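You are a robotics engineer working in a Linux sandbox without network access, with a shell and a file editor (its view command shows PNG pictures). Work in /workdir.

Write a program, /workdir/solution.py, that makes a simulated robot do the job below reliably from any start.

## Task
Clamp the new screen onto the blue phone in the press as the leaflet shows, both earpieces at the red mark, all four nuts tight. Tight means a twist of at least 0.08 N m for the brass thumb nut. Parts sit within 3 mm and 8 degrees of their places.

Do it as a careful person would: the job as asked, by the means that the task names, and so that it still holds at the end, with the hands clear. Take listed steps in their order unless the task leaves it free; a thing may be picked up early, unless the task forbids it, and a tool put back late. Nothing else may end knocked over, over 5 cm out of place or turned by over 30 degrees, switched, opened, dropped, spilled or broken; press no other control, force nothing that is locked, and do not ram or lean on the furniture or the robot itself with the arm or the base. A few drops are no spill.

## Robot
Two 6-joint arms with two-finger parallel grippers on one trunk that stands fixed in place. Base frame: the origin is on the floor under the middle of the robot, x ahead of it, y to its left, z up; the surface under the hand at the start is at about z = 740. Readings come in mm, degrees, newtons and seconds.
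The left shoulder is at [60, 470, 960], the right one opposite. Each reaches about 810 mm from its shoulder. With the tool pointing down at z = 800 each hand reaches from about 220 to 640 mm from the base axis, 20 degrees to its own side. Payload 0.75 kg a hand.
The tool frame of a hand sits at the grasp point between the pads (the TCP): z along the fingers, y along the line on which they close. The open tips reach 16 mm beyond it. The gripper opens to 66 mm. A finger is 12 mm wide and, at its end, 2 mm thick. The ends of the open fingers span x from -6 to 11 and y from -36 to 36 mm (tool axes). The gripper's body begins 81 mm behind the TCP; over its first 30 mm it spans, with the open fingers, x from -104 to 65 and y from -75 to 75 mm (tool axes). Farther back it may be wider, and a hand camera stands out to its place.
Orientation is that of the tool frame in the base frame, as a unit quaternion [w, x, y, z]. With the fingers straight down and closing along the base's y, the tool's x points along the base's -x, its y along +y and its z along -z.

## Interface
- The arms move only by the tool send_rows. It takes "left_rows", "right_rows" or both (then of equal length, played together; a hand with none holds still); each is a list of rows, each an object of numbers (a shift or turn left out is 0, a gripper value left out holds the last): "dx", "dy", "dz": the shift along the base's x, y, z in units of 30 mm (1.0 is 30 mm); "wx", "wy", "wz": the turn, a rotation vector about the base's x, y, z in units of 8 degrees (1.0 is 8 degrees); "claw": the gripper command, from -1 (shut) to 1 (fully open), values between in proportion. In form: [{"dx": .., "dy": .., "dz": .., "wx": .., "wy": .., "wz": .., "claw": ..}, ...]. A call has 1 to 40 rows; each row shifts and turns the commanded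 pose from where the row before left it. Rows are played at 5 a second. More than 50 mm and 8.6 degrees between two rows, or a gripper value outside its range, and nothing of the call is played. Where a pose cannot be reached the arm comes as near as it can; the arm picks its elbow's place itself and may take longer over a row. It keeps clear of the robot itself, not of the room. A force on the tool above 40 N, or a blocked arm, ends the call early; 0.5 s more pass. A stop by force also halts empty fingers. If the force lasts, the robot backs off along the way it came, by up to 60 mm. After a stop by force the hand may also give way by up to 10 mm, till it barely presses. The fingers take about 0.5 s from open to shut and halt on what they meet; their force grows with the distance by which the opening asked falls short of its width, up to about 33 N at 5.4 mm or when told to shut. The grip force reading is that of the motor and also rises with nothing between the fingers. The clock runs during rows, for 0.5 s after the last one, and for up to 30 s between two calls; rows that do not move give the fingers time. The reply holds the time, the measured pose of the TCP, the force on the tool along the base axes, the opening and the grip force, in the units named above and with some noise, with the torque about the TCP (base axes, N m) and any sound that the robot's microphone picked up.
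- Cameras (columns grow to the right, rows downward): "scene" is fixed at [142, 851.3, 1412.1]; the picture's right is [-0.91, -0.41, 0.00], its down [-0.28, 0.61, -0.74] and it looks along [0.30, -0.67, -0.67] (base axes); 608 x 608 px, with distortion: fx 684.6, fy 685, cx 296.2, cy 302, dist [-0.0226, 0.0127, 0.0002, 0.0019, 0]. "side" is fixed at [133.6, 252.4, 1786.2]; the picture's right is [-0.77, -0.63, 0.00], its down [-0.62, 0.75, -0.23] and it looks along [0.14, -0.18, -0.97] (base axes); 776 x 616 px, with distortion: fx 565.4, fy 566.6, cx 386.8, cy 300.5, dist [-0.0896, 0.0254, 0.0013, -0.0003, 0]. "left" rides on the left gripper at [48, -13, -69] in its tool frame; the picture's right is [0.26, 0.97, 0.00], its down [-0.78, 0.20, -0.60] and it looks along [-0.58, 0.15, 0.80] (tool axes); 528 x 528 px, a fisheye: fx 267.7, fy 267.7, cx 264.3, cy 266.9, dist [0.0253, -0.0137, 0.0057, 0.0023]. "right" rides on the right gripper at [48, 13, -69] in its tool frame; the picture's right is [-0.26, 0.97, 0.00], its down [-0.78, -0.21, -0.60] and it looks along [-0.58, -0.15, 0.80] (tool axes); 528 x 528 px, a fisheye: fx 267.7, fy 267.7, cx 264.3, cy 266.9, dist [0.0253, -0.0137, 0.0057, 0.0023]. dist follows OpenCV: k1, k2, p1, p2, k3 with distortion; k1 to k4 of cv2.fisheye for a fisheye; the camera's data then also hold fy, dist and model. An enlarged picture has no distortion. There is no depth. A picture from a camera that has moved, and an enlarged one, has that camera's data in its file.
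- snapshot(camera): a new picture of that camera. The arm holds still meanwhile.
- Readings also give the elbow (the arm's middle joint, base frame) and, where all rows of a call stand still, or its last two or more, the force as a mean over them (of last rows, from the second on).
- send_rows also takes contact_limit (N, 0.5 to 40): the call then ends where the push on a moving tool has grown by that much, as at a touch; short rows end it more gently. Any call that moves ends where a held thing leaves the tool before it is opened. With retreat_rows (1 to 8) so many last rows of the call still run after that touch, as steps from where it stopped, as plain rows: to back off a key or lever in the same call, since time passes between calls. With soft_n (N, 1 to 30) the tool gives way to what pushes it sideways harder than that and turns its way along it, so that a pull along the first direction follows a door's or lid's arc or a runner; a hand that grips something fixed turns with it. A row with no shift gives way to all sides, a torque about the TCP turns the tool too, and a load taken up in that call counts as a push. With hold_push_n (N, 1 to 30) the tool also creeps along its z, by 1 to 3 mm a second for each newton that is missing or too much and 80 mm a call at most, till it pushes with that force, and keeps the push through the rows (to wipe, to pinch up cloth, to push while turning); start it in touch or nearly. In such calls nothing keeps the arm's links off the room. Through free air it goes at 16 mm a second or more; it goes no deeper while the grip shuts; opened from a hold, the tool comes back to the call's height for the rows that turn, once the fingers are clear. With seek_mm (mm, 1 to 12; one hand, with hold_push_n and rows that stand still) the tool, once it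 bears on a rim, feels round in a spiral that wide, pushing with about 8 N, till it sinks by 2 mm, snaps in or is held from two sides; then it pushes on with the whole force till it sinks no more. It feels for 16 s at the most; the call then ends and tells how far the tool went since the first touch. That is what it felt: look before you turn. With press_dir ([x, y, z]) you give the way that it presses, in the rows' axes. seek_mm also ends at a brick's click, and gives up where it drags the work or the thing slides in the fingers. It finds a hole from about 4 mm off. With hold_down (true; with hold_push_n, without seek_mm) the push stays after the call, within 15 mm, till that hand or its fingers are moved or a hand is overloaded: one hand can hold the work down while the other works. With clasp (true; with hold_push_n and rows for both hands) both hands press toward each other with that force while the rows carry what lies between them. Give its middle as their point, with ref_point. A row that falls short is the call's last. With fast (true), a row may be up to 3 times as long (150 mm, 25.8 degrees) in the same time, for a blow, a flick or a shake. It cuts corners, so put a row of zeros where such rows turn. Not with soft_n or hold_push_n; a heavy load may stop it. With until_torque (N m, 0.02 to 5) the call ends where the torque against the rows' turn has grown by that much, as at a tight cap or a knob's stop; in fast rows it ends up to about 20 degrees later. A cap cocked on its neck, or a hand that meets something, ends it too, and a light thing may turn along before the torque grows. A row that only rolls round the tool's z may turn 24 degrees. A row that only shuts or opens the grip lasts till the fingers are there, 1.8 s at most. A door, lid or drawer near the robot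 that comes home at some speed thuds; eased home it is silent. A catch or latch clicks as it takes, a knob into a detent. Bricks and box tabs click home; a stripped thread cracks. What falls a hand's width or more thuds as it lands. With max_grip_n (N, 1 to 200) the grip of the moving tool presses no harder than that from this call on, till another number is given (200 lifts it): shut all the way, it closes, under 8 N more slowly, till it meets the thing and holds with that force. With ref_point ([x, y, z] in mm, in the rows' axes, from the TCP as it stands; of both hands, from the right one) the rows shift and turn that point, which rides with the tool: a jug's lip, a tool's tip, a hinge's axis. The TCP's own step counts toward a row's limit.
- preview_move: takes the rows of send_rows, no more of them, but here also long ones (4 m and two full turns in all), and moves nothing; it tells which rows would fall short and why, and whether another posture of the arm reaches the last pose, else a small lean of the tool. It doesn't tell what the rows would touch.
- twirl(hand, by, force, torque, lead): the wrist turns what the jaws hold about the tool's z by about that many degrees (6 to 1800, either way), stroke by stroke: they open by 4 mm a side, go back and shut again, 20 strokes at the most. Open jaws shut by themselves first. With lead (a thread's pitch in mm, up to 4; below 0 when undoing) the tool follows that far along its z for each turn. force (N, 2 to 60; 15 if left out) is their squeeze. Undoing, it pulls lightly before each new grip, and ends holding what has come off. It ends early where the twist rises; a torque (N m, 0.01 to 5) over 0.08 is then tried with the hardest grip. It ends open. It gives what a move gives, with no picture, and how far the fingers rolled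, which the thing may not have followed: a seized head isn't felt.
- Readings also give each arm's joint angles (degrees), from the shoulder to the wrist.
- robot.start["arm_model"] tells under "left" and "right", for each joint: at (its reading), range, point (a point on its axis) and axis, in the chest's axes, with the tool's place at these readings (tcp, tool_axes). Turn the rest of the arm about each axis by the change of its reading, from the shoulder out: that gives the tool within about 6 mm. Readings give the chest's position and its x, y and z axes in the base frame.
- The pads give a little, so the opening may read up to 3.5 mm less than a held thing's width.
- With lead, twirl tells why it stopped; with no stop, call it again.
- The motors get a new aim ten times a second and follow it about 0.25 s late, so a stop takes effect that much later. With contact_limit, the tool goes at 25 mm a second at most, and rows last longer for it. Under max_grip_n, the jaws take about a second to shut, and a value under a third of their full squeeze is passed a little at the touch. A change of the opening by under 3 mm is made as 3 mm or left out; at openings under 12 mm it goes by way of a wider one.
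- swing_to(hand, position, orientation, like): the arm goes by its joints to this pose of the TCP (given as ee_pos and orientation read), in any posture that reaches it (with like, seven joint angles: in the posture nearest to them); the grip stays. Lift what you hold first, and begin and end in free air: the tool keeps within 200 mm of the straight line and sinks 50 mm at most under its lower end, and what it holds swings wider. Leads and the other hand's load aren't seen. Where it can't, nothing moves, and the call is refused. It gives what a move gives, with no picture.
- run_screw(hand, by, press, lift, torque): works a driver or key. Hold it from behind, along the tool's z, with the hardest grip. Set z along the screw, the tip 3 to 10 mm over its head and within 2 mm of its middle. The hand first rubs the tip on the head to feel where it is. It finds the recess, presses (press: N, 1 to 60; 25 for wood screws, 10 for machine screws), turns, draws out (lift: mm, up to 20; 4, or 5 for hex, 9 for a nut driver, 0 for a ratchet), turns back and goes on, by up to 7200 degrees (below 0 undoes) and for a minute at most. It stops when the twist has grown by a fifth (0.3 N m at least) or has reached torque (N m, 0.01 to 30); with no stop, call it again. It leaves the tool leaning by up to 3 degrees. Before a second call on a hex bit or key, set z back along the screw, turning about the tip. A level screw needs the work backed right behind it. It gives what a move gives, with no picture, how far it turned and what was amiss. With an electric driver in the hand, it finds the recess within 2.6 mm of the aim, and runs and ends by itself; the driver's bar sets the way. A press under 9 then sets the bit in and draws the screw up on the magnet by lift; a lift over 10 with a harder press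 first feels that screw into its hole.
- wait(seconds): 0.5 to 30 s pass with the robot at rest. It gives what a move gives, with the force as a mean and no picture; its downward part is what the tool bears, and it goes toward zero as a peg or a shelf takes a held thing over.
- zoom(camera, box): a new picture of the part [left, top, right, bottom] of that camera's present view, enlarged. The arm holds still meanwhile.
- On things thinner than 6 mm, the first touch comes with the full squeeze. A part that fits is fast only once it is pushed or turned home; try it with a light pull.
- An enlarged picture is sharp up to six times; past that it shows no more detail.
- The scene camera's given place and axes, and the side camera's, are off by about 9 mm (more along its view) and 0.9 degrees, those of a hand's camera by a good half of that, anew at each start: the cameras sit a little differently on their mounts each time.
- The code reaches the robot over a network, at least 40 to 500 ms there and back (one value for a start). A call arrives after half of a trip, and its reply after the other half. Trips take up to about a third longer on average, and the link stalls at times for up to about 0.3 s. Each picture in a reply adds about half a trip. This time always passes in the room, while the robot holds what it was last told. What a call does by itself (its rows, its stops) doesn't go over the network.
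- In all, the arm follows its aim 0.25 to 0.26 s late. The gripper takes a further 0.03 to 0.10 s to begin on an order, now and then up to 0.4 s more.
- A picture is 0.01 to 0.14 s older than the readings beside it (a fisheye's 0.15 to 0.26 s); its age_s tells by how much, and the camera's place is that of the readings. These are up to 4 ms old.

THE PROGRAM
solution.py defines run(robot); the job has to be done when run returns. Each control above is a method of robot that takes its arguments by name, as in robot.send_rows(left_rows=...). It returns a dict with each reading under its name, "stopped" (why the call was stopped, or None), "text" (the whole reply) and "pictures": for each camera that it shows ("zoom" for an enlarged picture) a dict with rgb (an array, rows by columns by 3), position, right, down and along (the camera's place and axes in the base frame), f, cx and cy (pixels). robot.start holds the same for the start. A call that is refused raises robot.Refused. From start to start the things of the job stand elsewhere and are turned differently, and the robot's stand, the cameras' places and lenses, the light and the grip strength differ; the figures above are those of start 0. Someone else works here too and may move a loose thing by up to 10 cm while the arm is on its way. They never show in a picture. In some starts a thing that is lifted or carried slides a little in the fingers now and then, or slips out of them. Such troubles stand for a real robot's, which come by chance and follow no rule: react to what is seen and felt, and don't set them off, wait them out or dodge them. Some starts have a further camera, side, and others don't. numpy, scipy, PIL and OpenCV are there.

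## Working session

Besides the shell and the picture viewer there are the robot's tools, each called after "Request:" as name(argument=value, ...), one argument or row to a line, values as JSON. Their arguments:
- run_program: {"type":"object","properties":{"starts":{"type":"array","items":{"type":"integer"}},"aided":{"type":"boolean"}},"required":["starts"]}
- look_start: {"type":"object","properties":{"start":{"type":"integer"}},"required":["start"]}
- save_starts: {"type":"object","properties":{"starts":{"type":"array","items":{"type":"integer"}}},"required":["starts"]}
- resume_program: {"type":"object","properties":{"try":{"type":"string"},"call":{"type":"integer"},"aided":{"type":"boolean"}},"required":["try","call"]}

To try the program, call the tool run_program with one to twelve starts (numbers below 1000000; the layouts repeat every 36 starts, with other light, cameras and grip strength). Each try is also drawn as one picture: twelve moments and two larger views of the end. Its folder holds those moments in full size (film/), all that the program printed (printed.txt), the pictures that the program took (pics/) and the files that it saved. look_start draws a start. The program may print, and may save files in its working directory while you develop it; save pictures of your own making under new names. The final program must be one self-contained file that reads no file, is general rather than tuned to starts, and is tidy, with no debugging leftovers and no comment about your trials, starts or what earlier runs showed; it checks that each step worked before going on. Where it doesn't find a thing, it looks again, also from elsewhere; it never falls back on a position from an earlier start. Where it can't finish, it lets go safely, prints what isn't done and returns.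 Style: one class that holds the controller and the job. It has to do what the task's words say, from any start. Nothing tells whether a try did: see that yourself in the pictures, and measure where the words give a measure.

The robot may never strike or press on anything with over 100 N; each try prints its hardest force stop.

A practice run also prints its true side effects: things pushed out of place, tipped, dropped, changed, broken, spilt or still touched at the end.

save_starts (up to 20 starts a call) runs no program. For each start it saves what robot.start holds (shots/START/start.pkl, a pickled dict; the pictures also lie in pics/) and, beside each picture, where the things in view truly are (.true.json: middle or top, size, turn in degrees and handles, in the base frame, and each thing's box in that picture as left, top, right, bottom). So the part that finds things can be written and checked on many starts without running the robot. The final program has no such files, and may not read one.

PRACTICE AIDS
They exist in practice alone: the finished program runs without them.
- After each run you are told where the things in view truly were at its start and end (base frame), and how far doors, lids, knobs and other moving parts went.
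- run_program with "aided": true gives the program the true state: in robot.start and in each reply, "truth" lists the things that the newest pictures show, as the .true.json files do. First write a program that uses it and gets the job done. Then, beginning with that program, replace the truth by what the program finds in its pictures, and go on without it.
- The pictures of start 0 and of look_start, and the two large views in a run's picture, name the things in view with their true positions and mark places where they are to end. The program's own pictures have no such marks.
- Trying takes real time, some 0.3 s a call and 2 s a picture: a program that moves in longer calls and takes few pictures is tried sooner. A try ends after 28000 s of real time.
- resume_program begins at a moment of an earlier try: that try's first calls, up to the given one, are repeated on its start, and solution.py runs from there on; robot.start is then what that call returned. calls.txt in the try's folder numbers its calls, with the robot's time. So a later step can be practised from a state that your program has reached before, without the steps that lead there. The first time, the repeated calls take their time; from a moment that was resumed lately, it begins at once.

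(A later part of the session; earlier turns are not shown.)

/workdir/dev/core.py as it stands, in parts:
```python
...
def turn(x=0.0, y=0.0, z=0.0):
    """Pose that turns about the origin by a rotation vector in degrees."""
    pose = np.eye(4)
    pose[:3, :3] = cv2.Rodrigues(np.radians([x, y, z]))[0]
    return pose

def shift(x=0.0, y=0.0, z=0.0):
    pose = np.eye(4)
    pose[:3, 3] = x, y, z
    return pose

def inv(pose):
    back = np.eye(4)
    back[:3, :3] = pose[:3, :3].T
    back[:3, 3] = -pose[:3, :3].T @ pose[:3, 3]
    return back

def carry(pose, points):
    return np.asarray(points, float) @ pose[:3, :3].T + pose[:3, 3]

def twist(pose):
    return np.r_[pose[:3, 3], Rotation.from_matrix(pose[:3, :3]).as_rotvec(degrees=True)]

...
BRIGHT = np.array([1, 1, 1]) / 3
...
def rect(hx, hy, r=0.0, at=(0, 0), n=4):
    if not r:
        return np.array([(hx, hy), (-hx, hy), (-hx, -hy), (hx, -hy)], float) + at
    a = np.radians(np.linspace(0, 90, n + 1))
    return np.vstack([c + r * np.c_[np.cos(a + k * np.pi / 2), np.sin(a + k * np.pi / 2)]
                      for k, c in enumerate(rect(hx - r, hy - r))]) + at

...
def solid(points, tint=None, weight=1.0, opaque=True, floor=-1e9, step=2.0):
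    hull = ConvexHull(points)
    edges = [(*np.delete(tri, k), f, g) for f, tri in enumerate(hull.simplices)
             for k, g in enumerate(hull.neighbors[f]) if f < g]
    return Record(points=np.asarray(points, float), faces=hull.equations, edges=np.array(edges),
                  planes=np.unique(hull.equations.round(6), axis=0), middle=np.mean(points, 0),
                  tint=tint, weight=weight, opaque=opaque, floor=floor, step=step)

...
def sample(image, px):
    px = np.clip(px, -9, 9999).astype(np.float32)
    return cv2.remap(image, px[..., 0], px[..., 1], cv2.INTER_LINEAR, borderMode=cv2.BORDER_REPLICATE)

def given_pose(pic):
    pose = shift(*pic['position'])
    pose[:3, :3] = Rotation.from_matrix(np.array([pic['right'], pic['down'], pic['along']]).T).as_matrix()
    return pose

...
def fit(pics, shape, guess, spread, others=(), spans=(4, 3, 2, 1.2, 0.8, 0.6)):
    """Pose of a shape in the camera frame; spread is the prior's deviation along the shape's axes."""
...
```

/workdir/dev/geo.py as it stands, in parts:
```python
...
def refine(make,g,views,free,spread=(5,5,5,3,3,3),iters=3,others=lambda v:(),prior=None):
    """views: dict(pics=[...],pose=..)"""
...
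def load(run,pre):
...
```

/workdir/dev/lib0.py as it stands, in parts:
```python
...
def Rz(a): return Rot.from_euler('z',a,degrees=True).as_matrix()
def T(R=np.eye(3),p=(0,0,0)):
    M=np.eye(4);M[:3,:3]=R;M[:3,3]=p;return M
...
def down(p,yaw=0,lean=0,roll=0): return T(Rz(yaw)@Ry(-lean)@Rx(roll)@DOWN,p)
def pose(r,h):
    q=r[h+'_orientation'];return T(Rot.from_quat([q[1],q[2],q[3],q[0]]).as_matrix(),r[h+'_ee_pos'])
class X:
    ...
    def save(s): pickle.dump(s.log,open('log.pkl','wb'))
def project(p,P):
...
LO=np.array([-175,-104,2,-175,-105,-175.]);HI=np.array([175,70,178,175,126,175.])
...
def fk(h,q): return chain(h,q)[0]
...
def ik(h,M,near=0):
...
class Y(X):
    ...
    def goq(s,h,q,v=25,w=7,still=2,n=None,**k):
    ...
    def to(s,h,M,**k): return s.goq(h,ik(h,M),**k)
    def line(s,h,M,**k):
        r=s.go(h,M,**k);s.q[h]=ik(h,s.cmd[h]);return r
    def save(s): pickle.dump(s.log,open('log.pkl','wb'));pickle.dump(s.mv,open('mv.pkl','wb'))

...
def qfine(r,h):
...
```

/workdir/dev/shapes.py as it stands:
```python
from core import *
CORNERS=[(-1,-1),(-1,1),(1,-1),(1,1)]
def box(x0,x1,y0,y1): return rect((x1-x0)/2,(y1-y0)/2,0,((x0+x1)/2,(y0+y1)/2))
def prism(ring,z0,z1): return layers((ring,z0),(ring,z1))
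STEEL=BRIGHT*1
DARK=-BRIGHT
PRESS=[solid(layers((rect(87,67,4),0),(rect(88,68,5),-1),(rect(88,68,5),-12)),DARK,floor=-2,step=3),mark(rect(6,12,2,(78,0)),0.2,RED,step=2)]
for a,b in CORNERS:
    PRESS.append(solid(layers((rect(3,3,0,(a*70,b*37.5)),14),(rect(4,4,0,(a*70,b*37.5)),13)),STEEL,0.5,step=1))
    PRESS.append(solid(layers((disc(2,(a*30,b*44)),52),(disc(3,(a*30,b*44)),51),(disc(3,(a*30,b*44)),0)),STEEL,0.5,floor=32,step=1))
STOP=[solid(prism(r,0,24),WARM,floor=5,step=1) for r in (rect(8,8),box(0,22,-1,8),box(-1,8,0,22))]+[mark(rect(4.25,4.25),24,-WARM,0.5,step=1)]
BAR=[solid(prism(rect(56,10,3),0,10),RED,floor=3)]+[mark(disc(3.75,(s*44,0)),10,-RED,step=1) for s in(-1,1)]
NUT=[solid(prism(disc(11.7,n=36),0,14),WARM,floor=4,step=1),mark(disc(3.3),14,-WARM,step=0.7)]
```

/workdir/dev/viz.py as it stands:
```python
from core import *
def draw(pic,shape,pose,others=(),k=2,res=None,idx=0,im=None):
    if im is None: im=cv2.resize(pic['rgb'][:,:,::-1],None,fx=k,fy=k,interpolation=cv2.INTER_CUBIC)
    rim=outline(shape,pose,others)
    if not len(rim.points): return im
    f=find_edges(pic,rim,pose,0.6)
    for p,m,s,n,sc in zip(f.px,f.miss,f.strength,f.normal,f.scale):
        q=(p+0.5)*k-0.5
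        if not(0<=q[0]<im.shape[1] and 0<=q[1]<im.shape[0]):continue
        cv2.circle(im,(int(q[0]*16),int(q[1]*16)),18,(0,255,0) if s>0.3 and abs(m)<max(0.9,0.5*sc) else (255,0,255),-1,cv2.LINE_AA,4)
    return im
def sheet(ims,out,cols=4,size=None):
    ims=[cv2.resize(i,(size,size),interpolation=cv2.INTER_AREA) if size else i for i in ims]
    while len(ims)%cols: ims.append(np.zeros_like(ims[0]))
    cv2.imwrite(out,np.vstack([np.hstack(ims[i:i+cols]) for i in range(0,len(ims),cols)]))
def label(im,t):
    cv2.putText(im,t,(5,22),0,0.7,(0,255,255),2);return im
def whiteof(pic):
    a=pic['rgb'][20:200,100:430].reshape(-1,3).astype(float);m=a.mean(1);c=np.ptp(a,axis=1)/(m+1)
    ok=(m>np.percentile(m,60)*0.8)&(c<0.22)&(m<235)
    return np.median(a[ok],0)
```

```bash
cd /workdir; cat > /tmp/f1.py <<'E'
import sys; sys.path.insert(0,'/workdir/dev')
from geo import *
from shapes import *
import lib0
cal=pickle.load(open('/tmp/cal.pkl','rb'))
GREEN=np.array([-.5,1,-.5]);BLUE=np.array([-1,0,1.]);YELLOW=np.array([.5,.5,-1])
ims=[]
for name,t,tint in(('green',3,GREEN),('blue',8,BLUE),('bezel',2,BRIGHT),('new',3,BRIGHT),('yellow',6,YELLOW),('plate',10,BRIGHT)):
    mk=lambda g:[solid(prism(rect(g[0],g[1],g[2],n=6),0,t),tint,floor=t-.5,step=2)]
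    g=np.array([61.5,29,8]);V=load('006_start10',name)
    for v in V:
        e=v['e'];h=e['h'];off,mount=cal['005_start10',h];v['C']=lib0.fk(h,lib0.qfine(e['r'],h)+off)@mount;th=e['thing']
        W=shift(*th['centre'][:2],752.5)@turn(z=th['yaw']+90);v['spread']=[5,5,.5,.2,.2,3]
        r=fit(v['pics'],mk(g),inv(v['C'])@W,v['spread']);v['pose']=r.pose
        r2=fit(v['pics'],mk(g),r.pose,[5,5,5,3,3,3])
        print(v['tag'],round(r.share,2),twist(v['C']@r.pose),twist(v['C']@r2.pose))
    g=refine(mk,g,V,[2],iters=3)
    v=V[1];X,Y=np.meshgrid(np.arange(-80,80,.25),np.arange(-45,45,.25))
    px=project(v['pics'][0],carry(v['pose'],np.stack([X,-Y,0*X+t],-1)));im=sample(v['pics'][0]['rgb'],px)[:,:,::-1].copy()
    for k in range(-80,80,10): cv2.line(im,((k+80)*4,0),((k+80)*4,8),(0,0,255));cv2.line(im,((k+80)*4,176),((k+80)*4,184),(0,0,255))
    for k in range(-40,45,10): cv2.line(im,(316,(k+45)*4),(324,(k+45)*4),(0,0,255))
    ims.append(im)
sheet(ims,'/tmp/a.png',3)
E
python3 /tmp/f1.py
```

```text
green_0 1.0 [514.64 355.41 752.15   0.06   0.06  -2.67] [514.63 355.4  752.1    0.29   0.02  -2.68]
green_1 1.0 [514.97 355.54 752.3    0.05   0.05  -2.64] [514.97 355.54 752.24   0.37   0.04  -2.64]
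green_2 0.76 [514.45 355.29 752.33  -0.02  -0.05  -2.75] [514.37 355.28 752.35  -0.05  -0.24  -2.86]
green_3 0.71 [515.11 355.37 752.33   0.02   0.02  -2.62] [515.05 354.87 752.04   0.63  -0.33  -2.33]
[61.5  29.    8.23] rms 0.105
[61.5  29.    8.29] rms 0.104
[61.5  29.    8.33] rms 0.104
sd [0.13]
blue_0 1.0 [510.58 269.72 751.63   0.02  -0.05  -2.79] [510.55 269.73 751.48   0.31  -0.24  -2.79]
blue_1 1.0 [510.89 269.67 751.85   0.02  -0.04  -2.7 ] [510.86 269.69 751.78   0.2   -0.17  -2.72]
blue_2 0.74 [510.54 269.66 751.81   0.02  -0.05  -2.67] [510.48 269.65 751.77   0.21  -0.27  -2.78]
blue_3 0.71 [510.9  269.55 751.81  -0.     0.07  -2.72] [510.91 269.33 751.61   0.1   -0.11  -2.56]
[61.5  29.    8.25] rms 0.114
[61.5  29.    8.29] rms 0.109
[61.5  29.    8.31] rms 0.109
sd [0.13]
bezel_0 1.0 [506.51 183.96 751.59   0.04  -0.    -2.73] [506.49 183.95 751.49   0.33  -0.11  -2.74]
bezel_1 1.0 [506.64 183.93 751.52   0.03   0.01  -2.67] [506.61 183.93 751.43   0.29  -0.1   -2.68]
bezel_2 0.75 [506.09 183.77 751.5    0.02  -0.03  -2.63] [506.1  183.77 751.44   0.13  -0.01  -2.62]
bezel_3 0.73 [507.03 183.87 751.96   0.02   0.07  -2.77] [507.01 183.62 751.83   0.35  -0.06  -2.65]
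[61.5  29.    8.17] rms 0.091
[61.5  29.    8.23] rms 0.089
[61.5  29.    8.26] rms 0.089
sd [0.13]
new_0 1.0 [ 520.61 -103.03  750.46    0.05   -0.07    3.13] [ 520.6  -103.02  750.26   -0.32   -0.19    3.14]
new_1 1.0 [ 520.53 -102.71  750.23    0.06   -0.01    3.03] [ 520.5  -102.73  750.04    0.08   -0.15    3.04]
new_2 0.81 [ 520.36 -103.46  750.74   -0.05    0.18    3.17] [ 520.3  -103.17  750.48   -0.34    0.04    3.08]
[61.5  29.    8.16] rms 0.134
[61.5  29.    8.19] rms 0.133
[61.5  29.    8.25] rms 0.133
sd [0.14]
yellow_0 1.0 [ 525.18 -188.68  750.94    0.05    0.02    3.02] [ 525.19 -188.7   750.77   -0.27   -0.03    3.02]
yellow_1 1.0 [ 525.31 -188.62  751.11    0.04    0.03    3.06] [ 525.3  -188.63  751.      0.07    0.      3.07]
yellow_2 0.81 [ 524.99 -189.01  751.35   -0.03    0.11    3.07] [ 524.96 -188.89  751.24   -0.12    0.04    3.03]
yellow_3 0.63 [ 525.77 -187.12  752.46   -0.      0.01    3.11] [ 525.92 -186.81  752.69   -0.2     0.01    3.09]
[61.5  29.    8.19] rms 0.121
[61.5  29.    8.27] rms 0.121
[61.5  29.    8.31] rms 0.121
sd [0.15]
plate_0 0.97 [ 530.36 -274.67  749.92    0.12   -0.34    3.18] [ 530.39 -274.73  749.57   -0.04   -0.81    3.24]
plate_1 1.0 [ 530.23 -274.64  749.62    0.18   -0.35    3.07] [ 530.17 -274.69  749.14    0.46   -1.1     3.15]
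plate_2 0.76 [ 530.09 -274.44  750.7    -0.08    0.12    2.98] [ 530.01 -273.85  750.39   -1.45   -0.29    2.95]
plate_3 0.53 [ 531.15 -273.02  752.45    0.01   -0.02    3.04] [ 531.07 -273.06  752.48    0.2    -0.14    3.17]
[61.5 29.   8. ] rms 0.130
[61.5 29.   8. ] rms 0.127
[61.5  29.    7.99] rms 0.127
sd [0.17]
```

View /tmp/a.png

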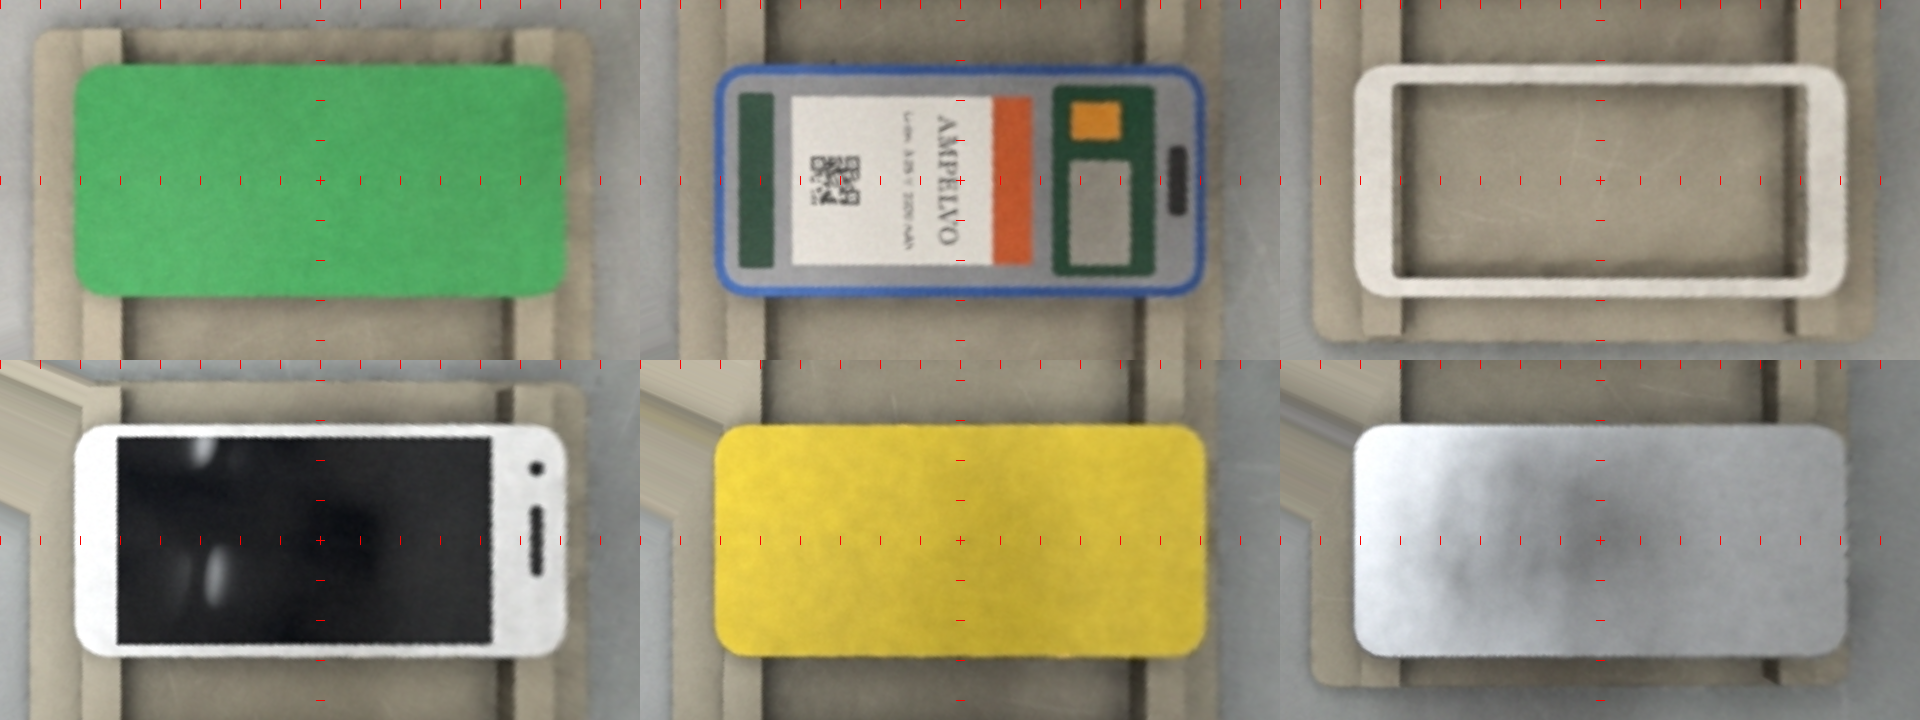

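```bash
cd /workdir; cat > solution.py <<'E'
import sys; sys.path.insert(0,'/workdir/dev')
from lib0 import *
def run(robot):
    x=Y(robot);sc=robot.start['pictures']['scene'];print({k:v for k,v in sc.items() if k!='rgb'})
    x.to('right',down([300,-400,1000]))
    h='left';P=np.array([380,230,920.]);v=P-sc['position'];v/=np.linalg.norm(v);print(v)
    z=np.array([0,0,-1.]);z-=v*(z@v);z/=np.linalg.norm(z)
    for k,a in enumerate((0,90,180,270)):
        R=np.c_[v,np.cross(z,v),z]@Rz(a);q=ik(h,T(R,P));print(q)
        if q is None or (q<LO).any() or (q>HI).any(): continue
        x.goq(h,q,still=3)
        for j,(c,half) in enumerate(((P-z*60,130),(P-z*15,60))):
            u=project(sc,c)[0];hp=half*sc['f']/np.linalg.norm(c-sc['position'])
            p=robot.zoom(camera='scene',box=[int(u[0]-hp),int(u[1]-hp),int(u[0]+hp),int(u[1]+hp)])['pictures']['zoom']
            x.log.append(dict(tag=f'g{k}_{j}',h=h,pic=p,r={k:v for k,v in x.r.items() if k!='pictures'}))
    x.save()
E
```

```text
(no output)
```

Request:
run_program(
  starts=[0],
  aided=true,
)

```text
start 0: the program ran to its end; ended at 22 s after 13 calls; force stops 0; side effects: none; picture: runs/008_start0/film.png
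truly, at the start (base frame, mm): screen press middle [367.0, 159.0, 772.0], turned -83.0 degrees; orange corner stop middle [312.0, 404.0, 752.0], turned 45.0 degrees; orange corner stop middle [301.0, 509.0, 752.0], turned 17.0 degrees; orange corner stop middle [296.0, 338.0, 752.0], turned 31.0 degrees; orange corner stop middle [315.0, 285.0, 752.0], turned 89.0 degrees; green rubber pad middle [468.0, 497.0, 754.0], turned -89.0 degrees; open blue phone middle [469.0, 411.0, 757.0], turned -89.0 degrees; white screen bezel middle [471.0, 325.0, 754.0], turned -89.0 degrees; new phone screen middle [503.0, -24.0, 754.0], turned -82.0 degrees; yellow rubber pad middle [515.0, -109.0, 756.0], turned -82.0 degrees; pressure plate middle [528.0, -194.0, 758.0], turned -82.0 degrees; red clamp bar middle [248.0, -30.0, 745.0], turned -110.0 degrees; red clamp bar middle [295.0, -220.0, 745.0], turned -108.0 degrees; brass thumb nut middle [315.0, -2.0, 747.0], turned -62.0 degrees; brass thumb nut middle [366.0, -5.0, 747.0], turned -130.0 degrees; brass thumb nut middle [347.0, -64.0, 747.0], turned 68.0 degrees
truly, at the end (base frame, mm): screen press middle [367.0, 159.0, 772.0], turned -83.0 degrees; orange corner stop middle [312.0, 404.0, 752.0], turned 45.0 degrees; orange corner stop middle [301.0, 509.0, 752.0], turned 17.0 degrees; orange corner stop middle [296.0, 338.0, 752.0], turned 31.0 degrees; orange corner stop middle [315.0, 285.0, 752.0], turned 89.0 degrees; green rubber pad middle [468.0, 497.0, 754.0], turned -89.0 degrees; open blue phone middle [469.0, 411.0, 757.0], turned -89.0 degrees; white screen bezel middle [471.0, 325.0, 754.0], turned -89.0 degrees; new phone screen middle [503.0, -24.0, 754.0], turned -82.0 degrees; yellow rubber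 pad middle [515.0, -109.0, 756.0], turned -82.0 degrees; pressure plate middle [528.0, -194.0, 758.0], turned -82.0 degrees; red clamp bar middle [248.0, -30.0, 745.0], turned -110.0 degrees; red clamp bar middle [295.0, -220.0, 745.0], turned -108.0 degrees; brass thumb nut middle [315.0, -2.0, 747.0], turned -62.0 degrees; brass thumb nut middle [366.0, -5.0, 747.0], turned -130.0 degrees; brass thumb nut middle [347.0, -64.0, 747.0], turned 68.0 degrees
{'position': array([ 142. ,  851.3, 1412.1]), 'right': array([-0.9114, -0.4114,  0.    ]), 'down': array([-0.2774,  0.6146, -0.7385]), 'along': array([ 0.3038, -0.6731, -0.6743]), 'f': 684.6, 'cx': 296.2, 'cy': 302.0, 'fy': 685.0, 'dist': array([-0.0226,  0.0127,  0.0002,  0.0019,  0.    ]), 'model': 'radial', 'age_s': 0.073}
[ 0.28759988 -0.75078071 -0.59465506]
[ 44.07242335  34.55870529  73.42992403 -15.0860834  105.33368131
 155.39958087]
[ 44.07242335  34.55870529  73.42992403 -15.0860834  105.33368131
  65.39958087]
[ 44.07242335  34.55870529  73.42992403 -15.0860834  105.33368131
 -24.60041913]
[  44.07242335   34.55870529   73.42992403  -15.0860834   105.33368131
 -114.60041913]
```

```bash
cd /workdir; cat > /tmp/g1.py <<'E'
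import sys; sys.path.insert(0,'/workdir/dev')
from geo import *
import lib0
L=pickle.load(open('runs/008_start0/log.pkl','rb'));ims=[]
for e in L:
    if e['tag'] not in('g0_0','g1_0','g0_1','g1_1'): continue
    p=e['pic'];M=lib0.pose(e['r'],'left');G=inv(given_pose(p))@M
    big=e['tag'].endswith('0');s=0.32 if big else 0.14;z0=-190 if big else -80;n=800
    U,Z=np.meshgrid((np.arange(n)-n/2)*s,np.arange(n)*s+z0)
    P=np.stack([0*U,U,Z],-1) if e['tag'][1]=='0' else np.stack([U,0*U+(-33 if not big else 0),Z],-1)
    im=(255*(sample(p['rgb'],project(p,carry(G,P)))[:,:,::-1]/255.)**0.6).astype(np.uint8)
    st=20 if big else 10
    for k in range(-200,200,st):
        u=int(k/s+n/2);v=int((k-z0)/s)
        cv2.line(im,(u,0),(u,n),(0,200,255),1);cv2.line(im,(0,v),(n,v),(0,200,255),1);cv2.putText(im,str(k),(u+2,n-5),0,.4,(0,0,255));cv2.putText(im,str(k),(2,v-2),0,.4,(0,0,255))
    ims.append(im)
sheet(ims,'/tmp/a.png',2)
E
python3 /tmp/g1.py
```

```text
(no output)
```

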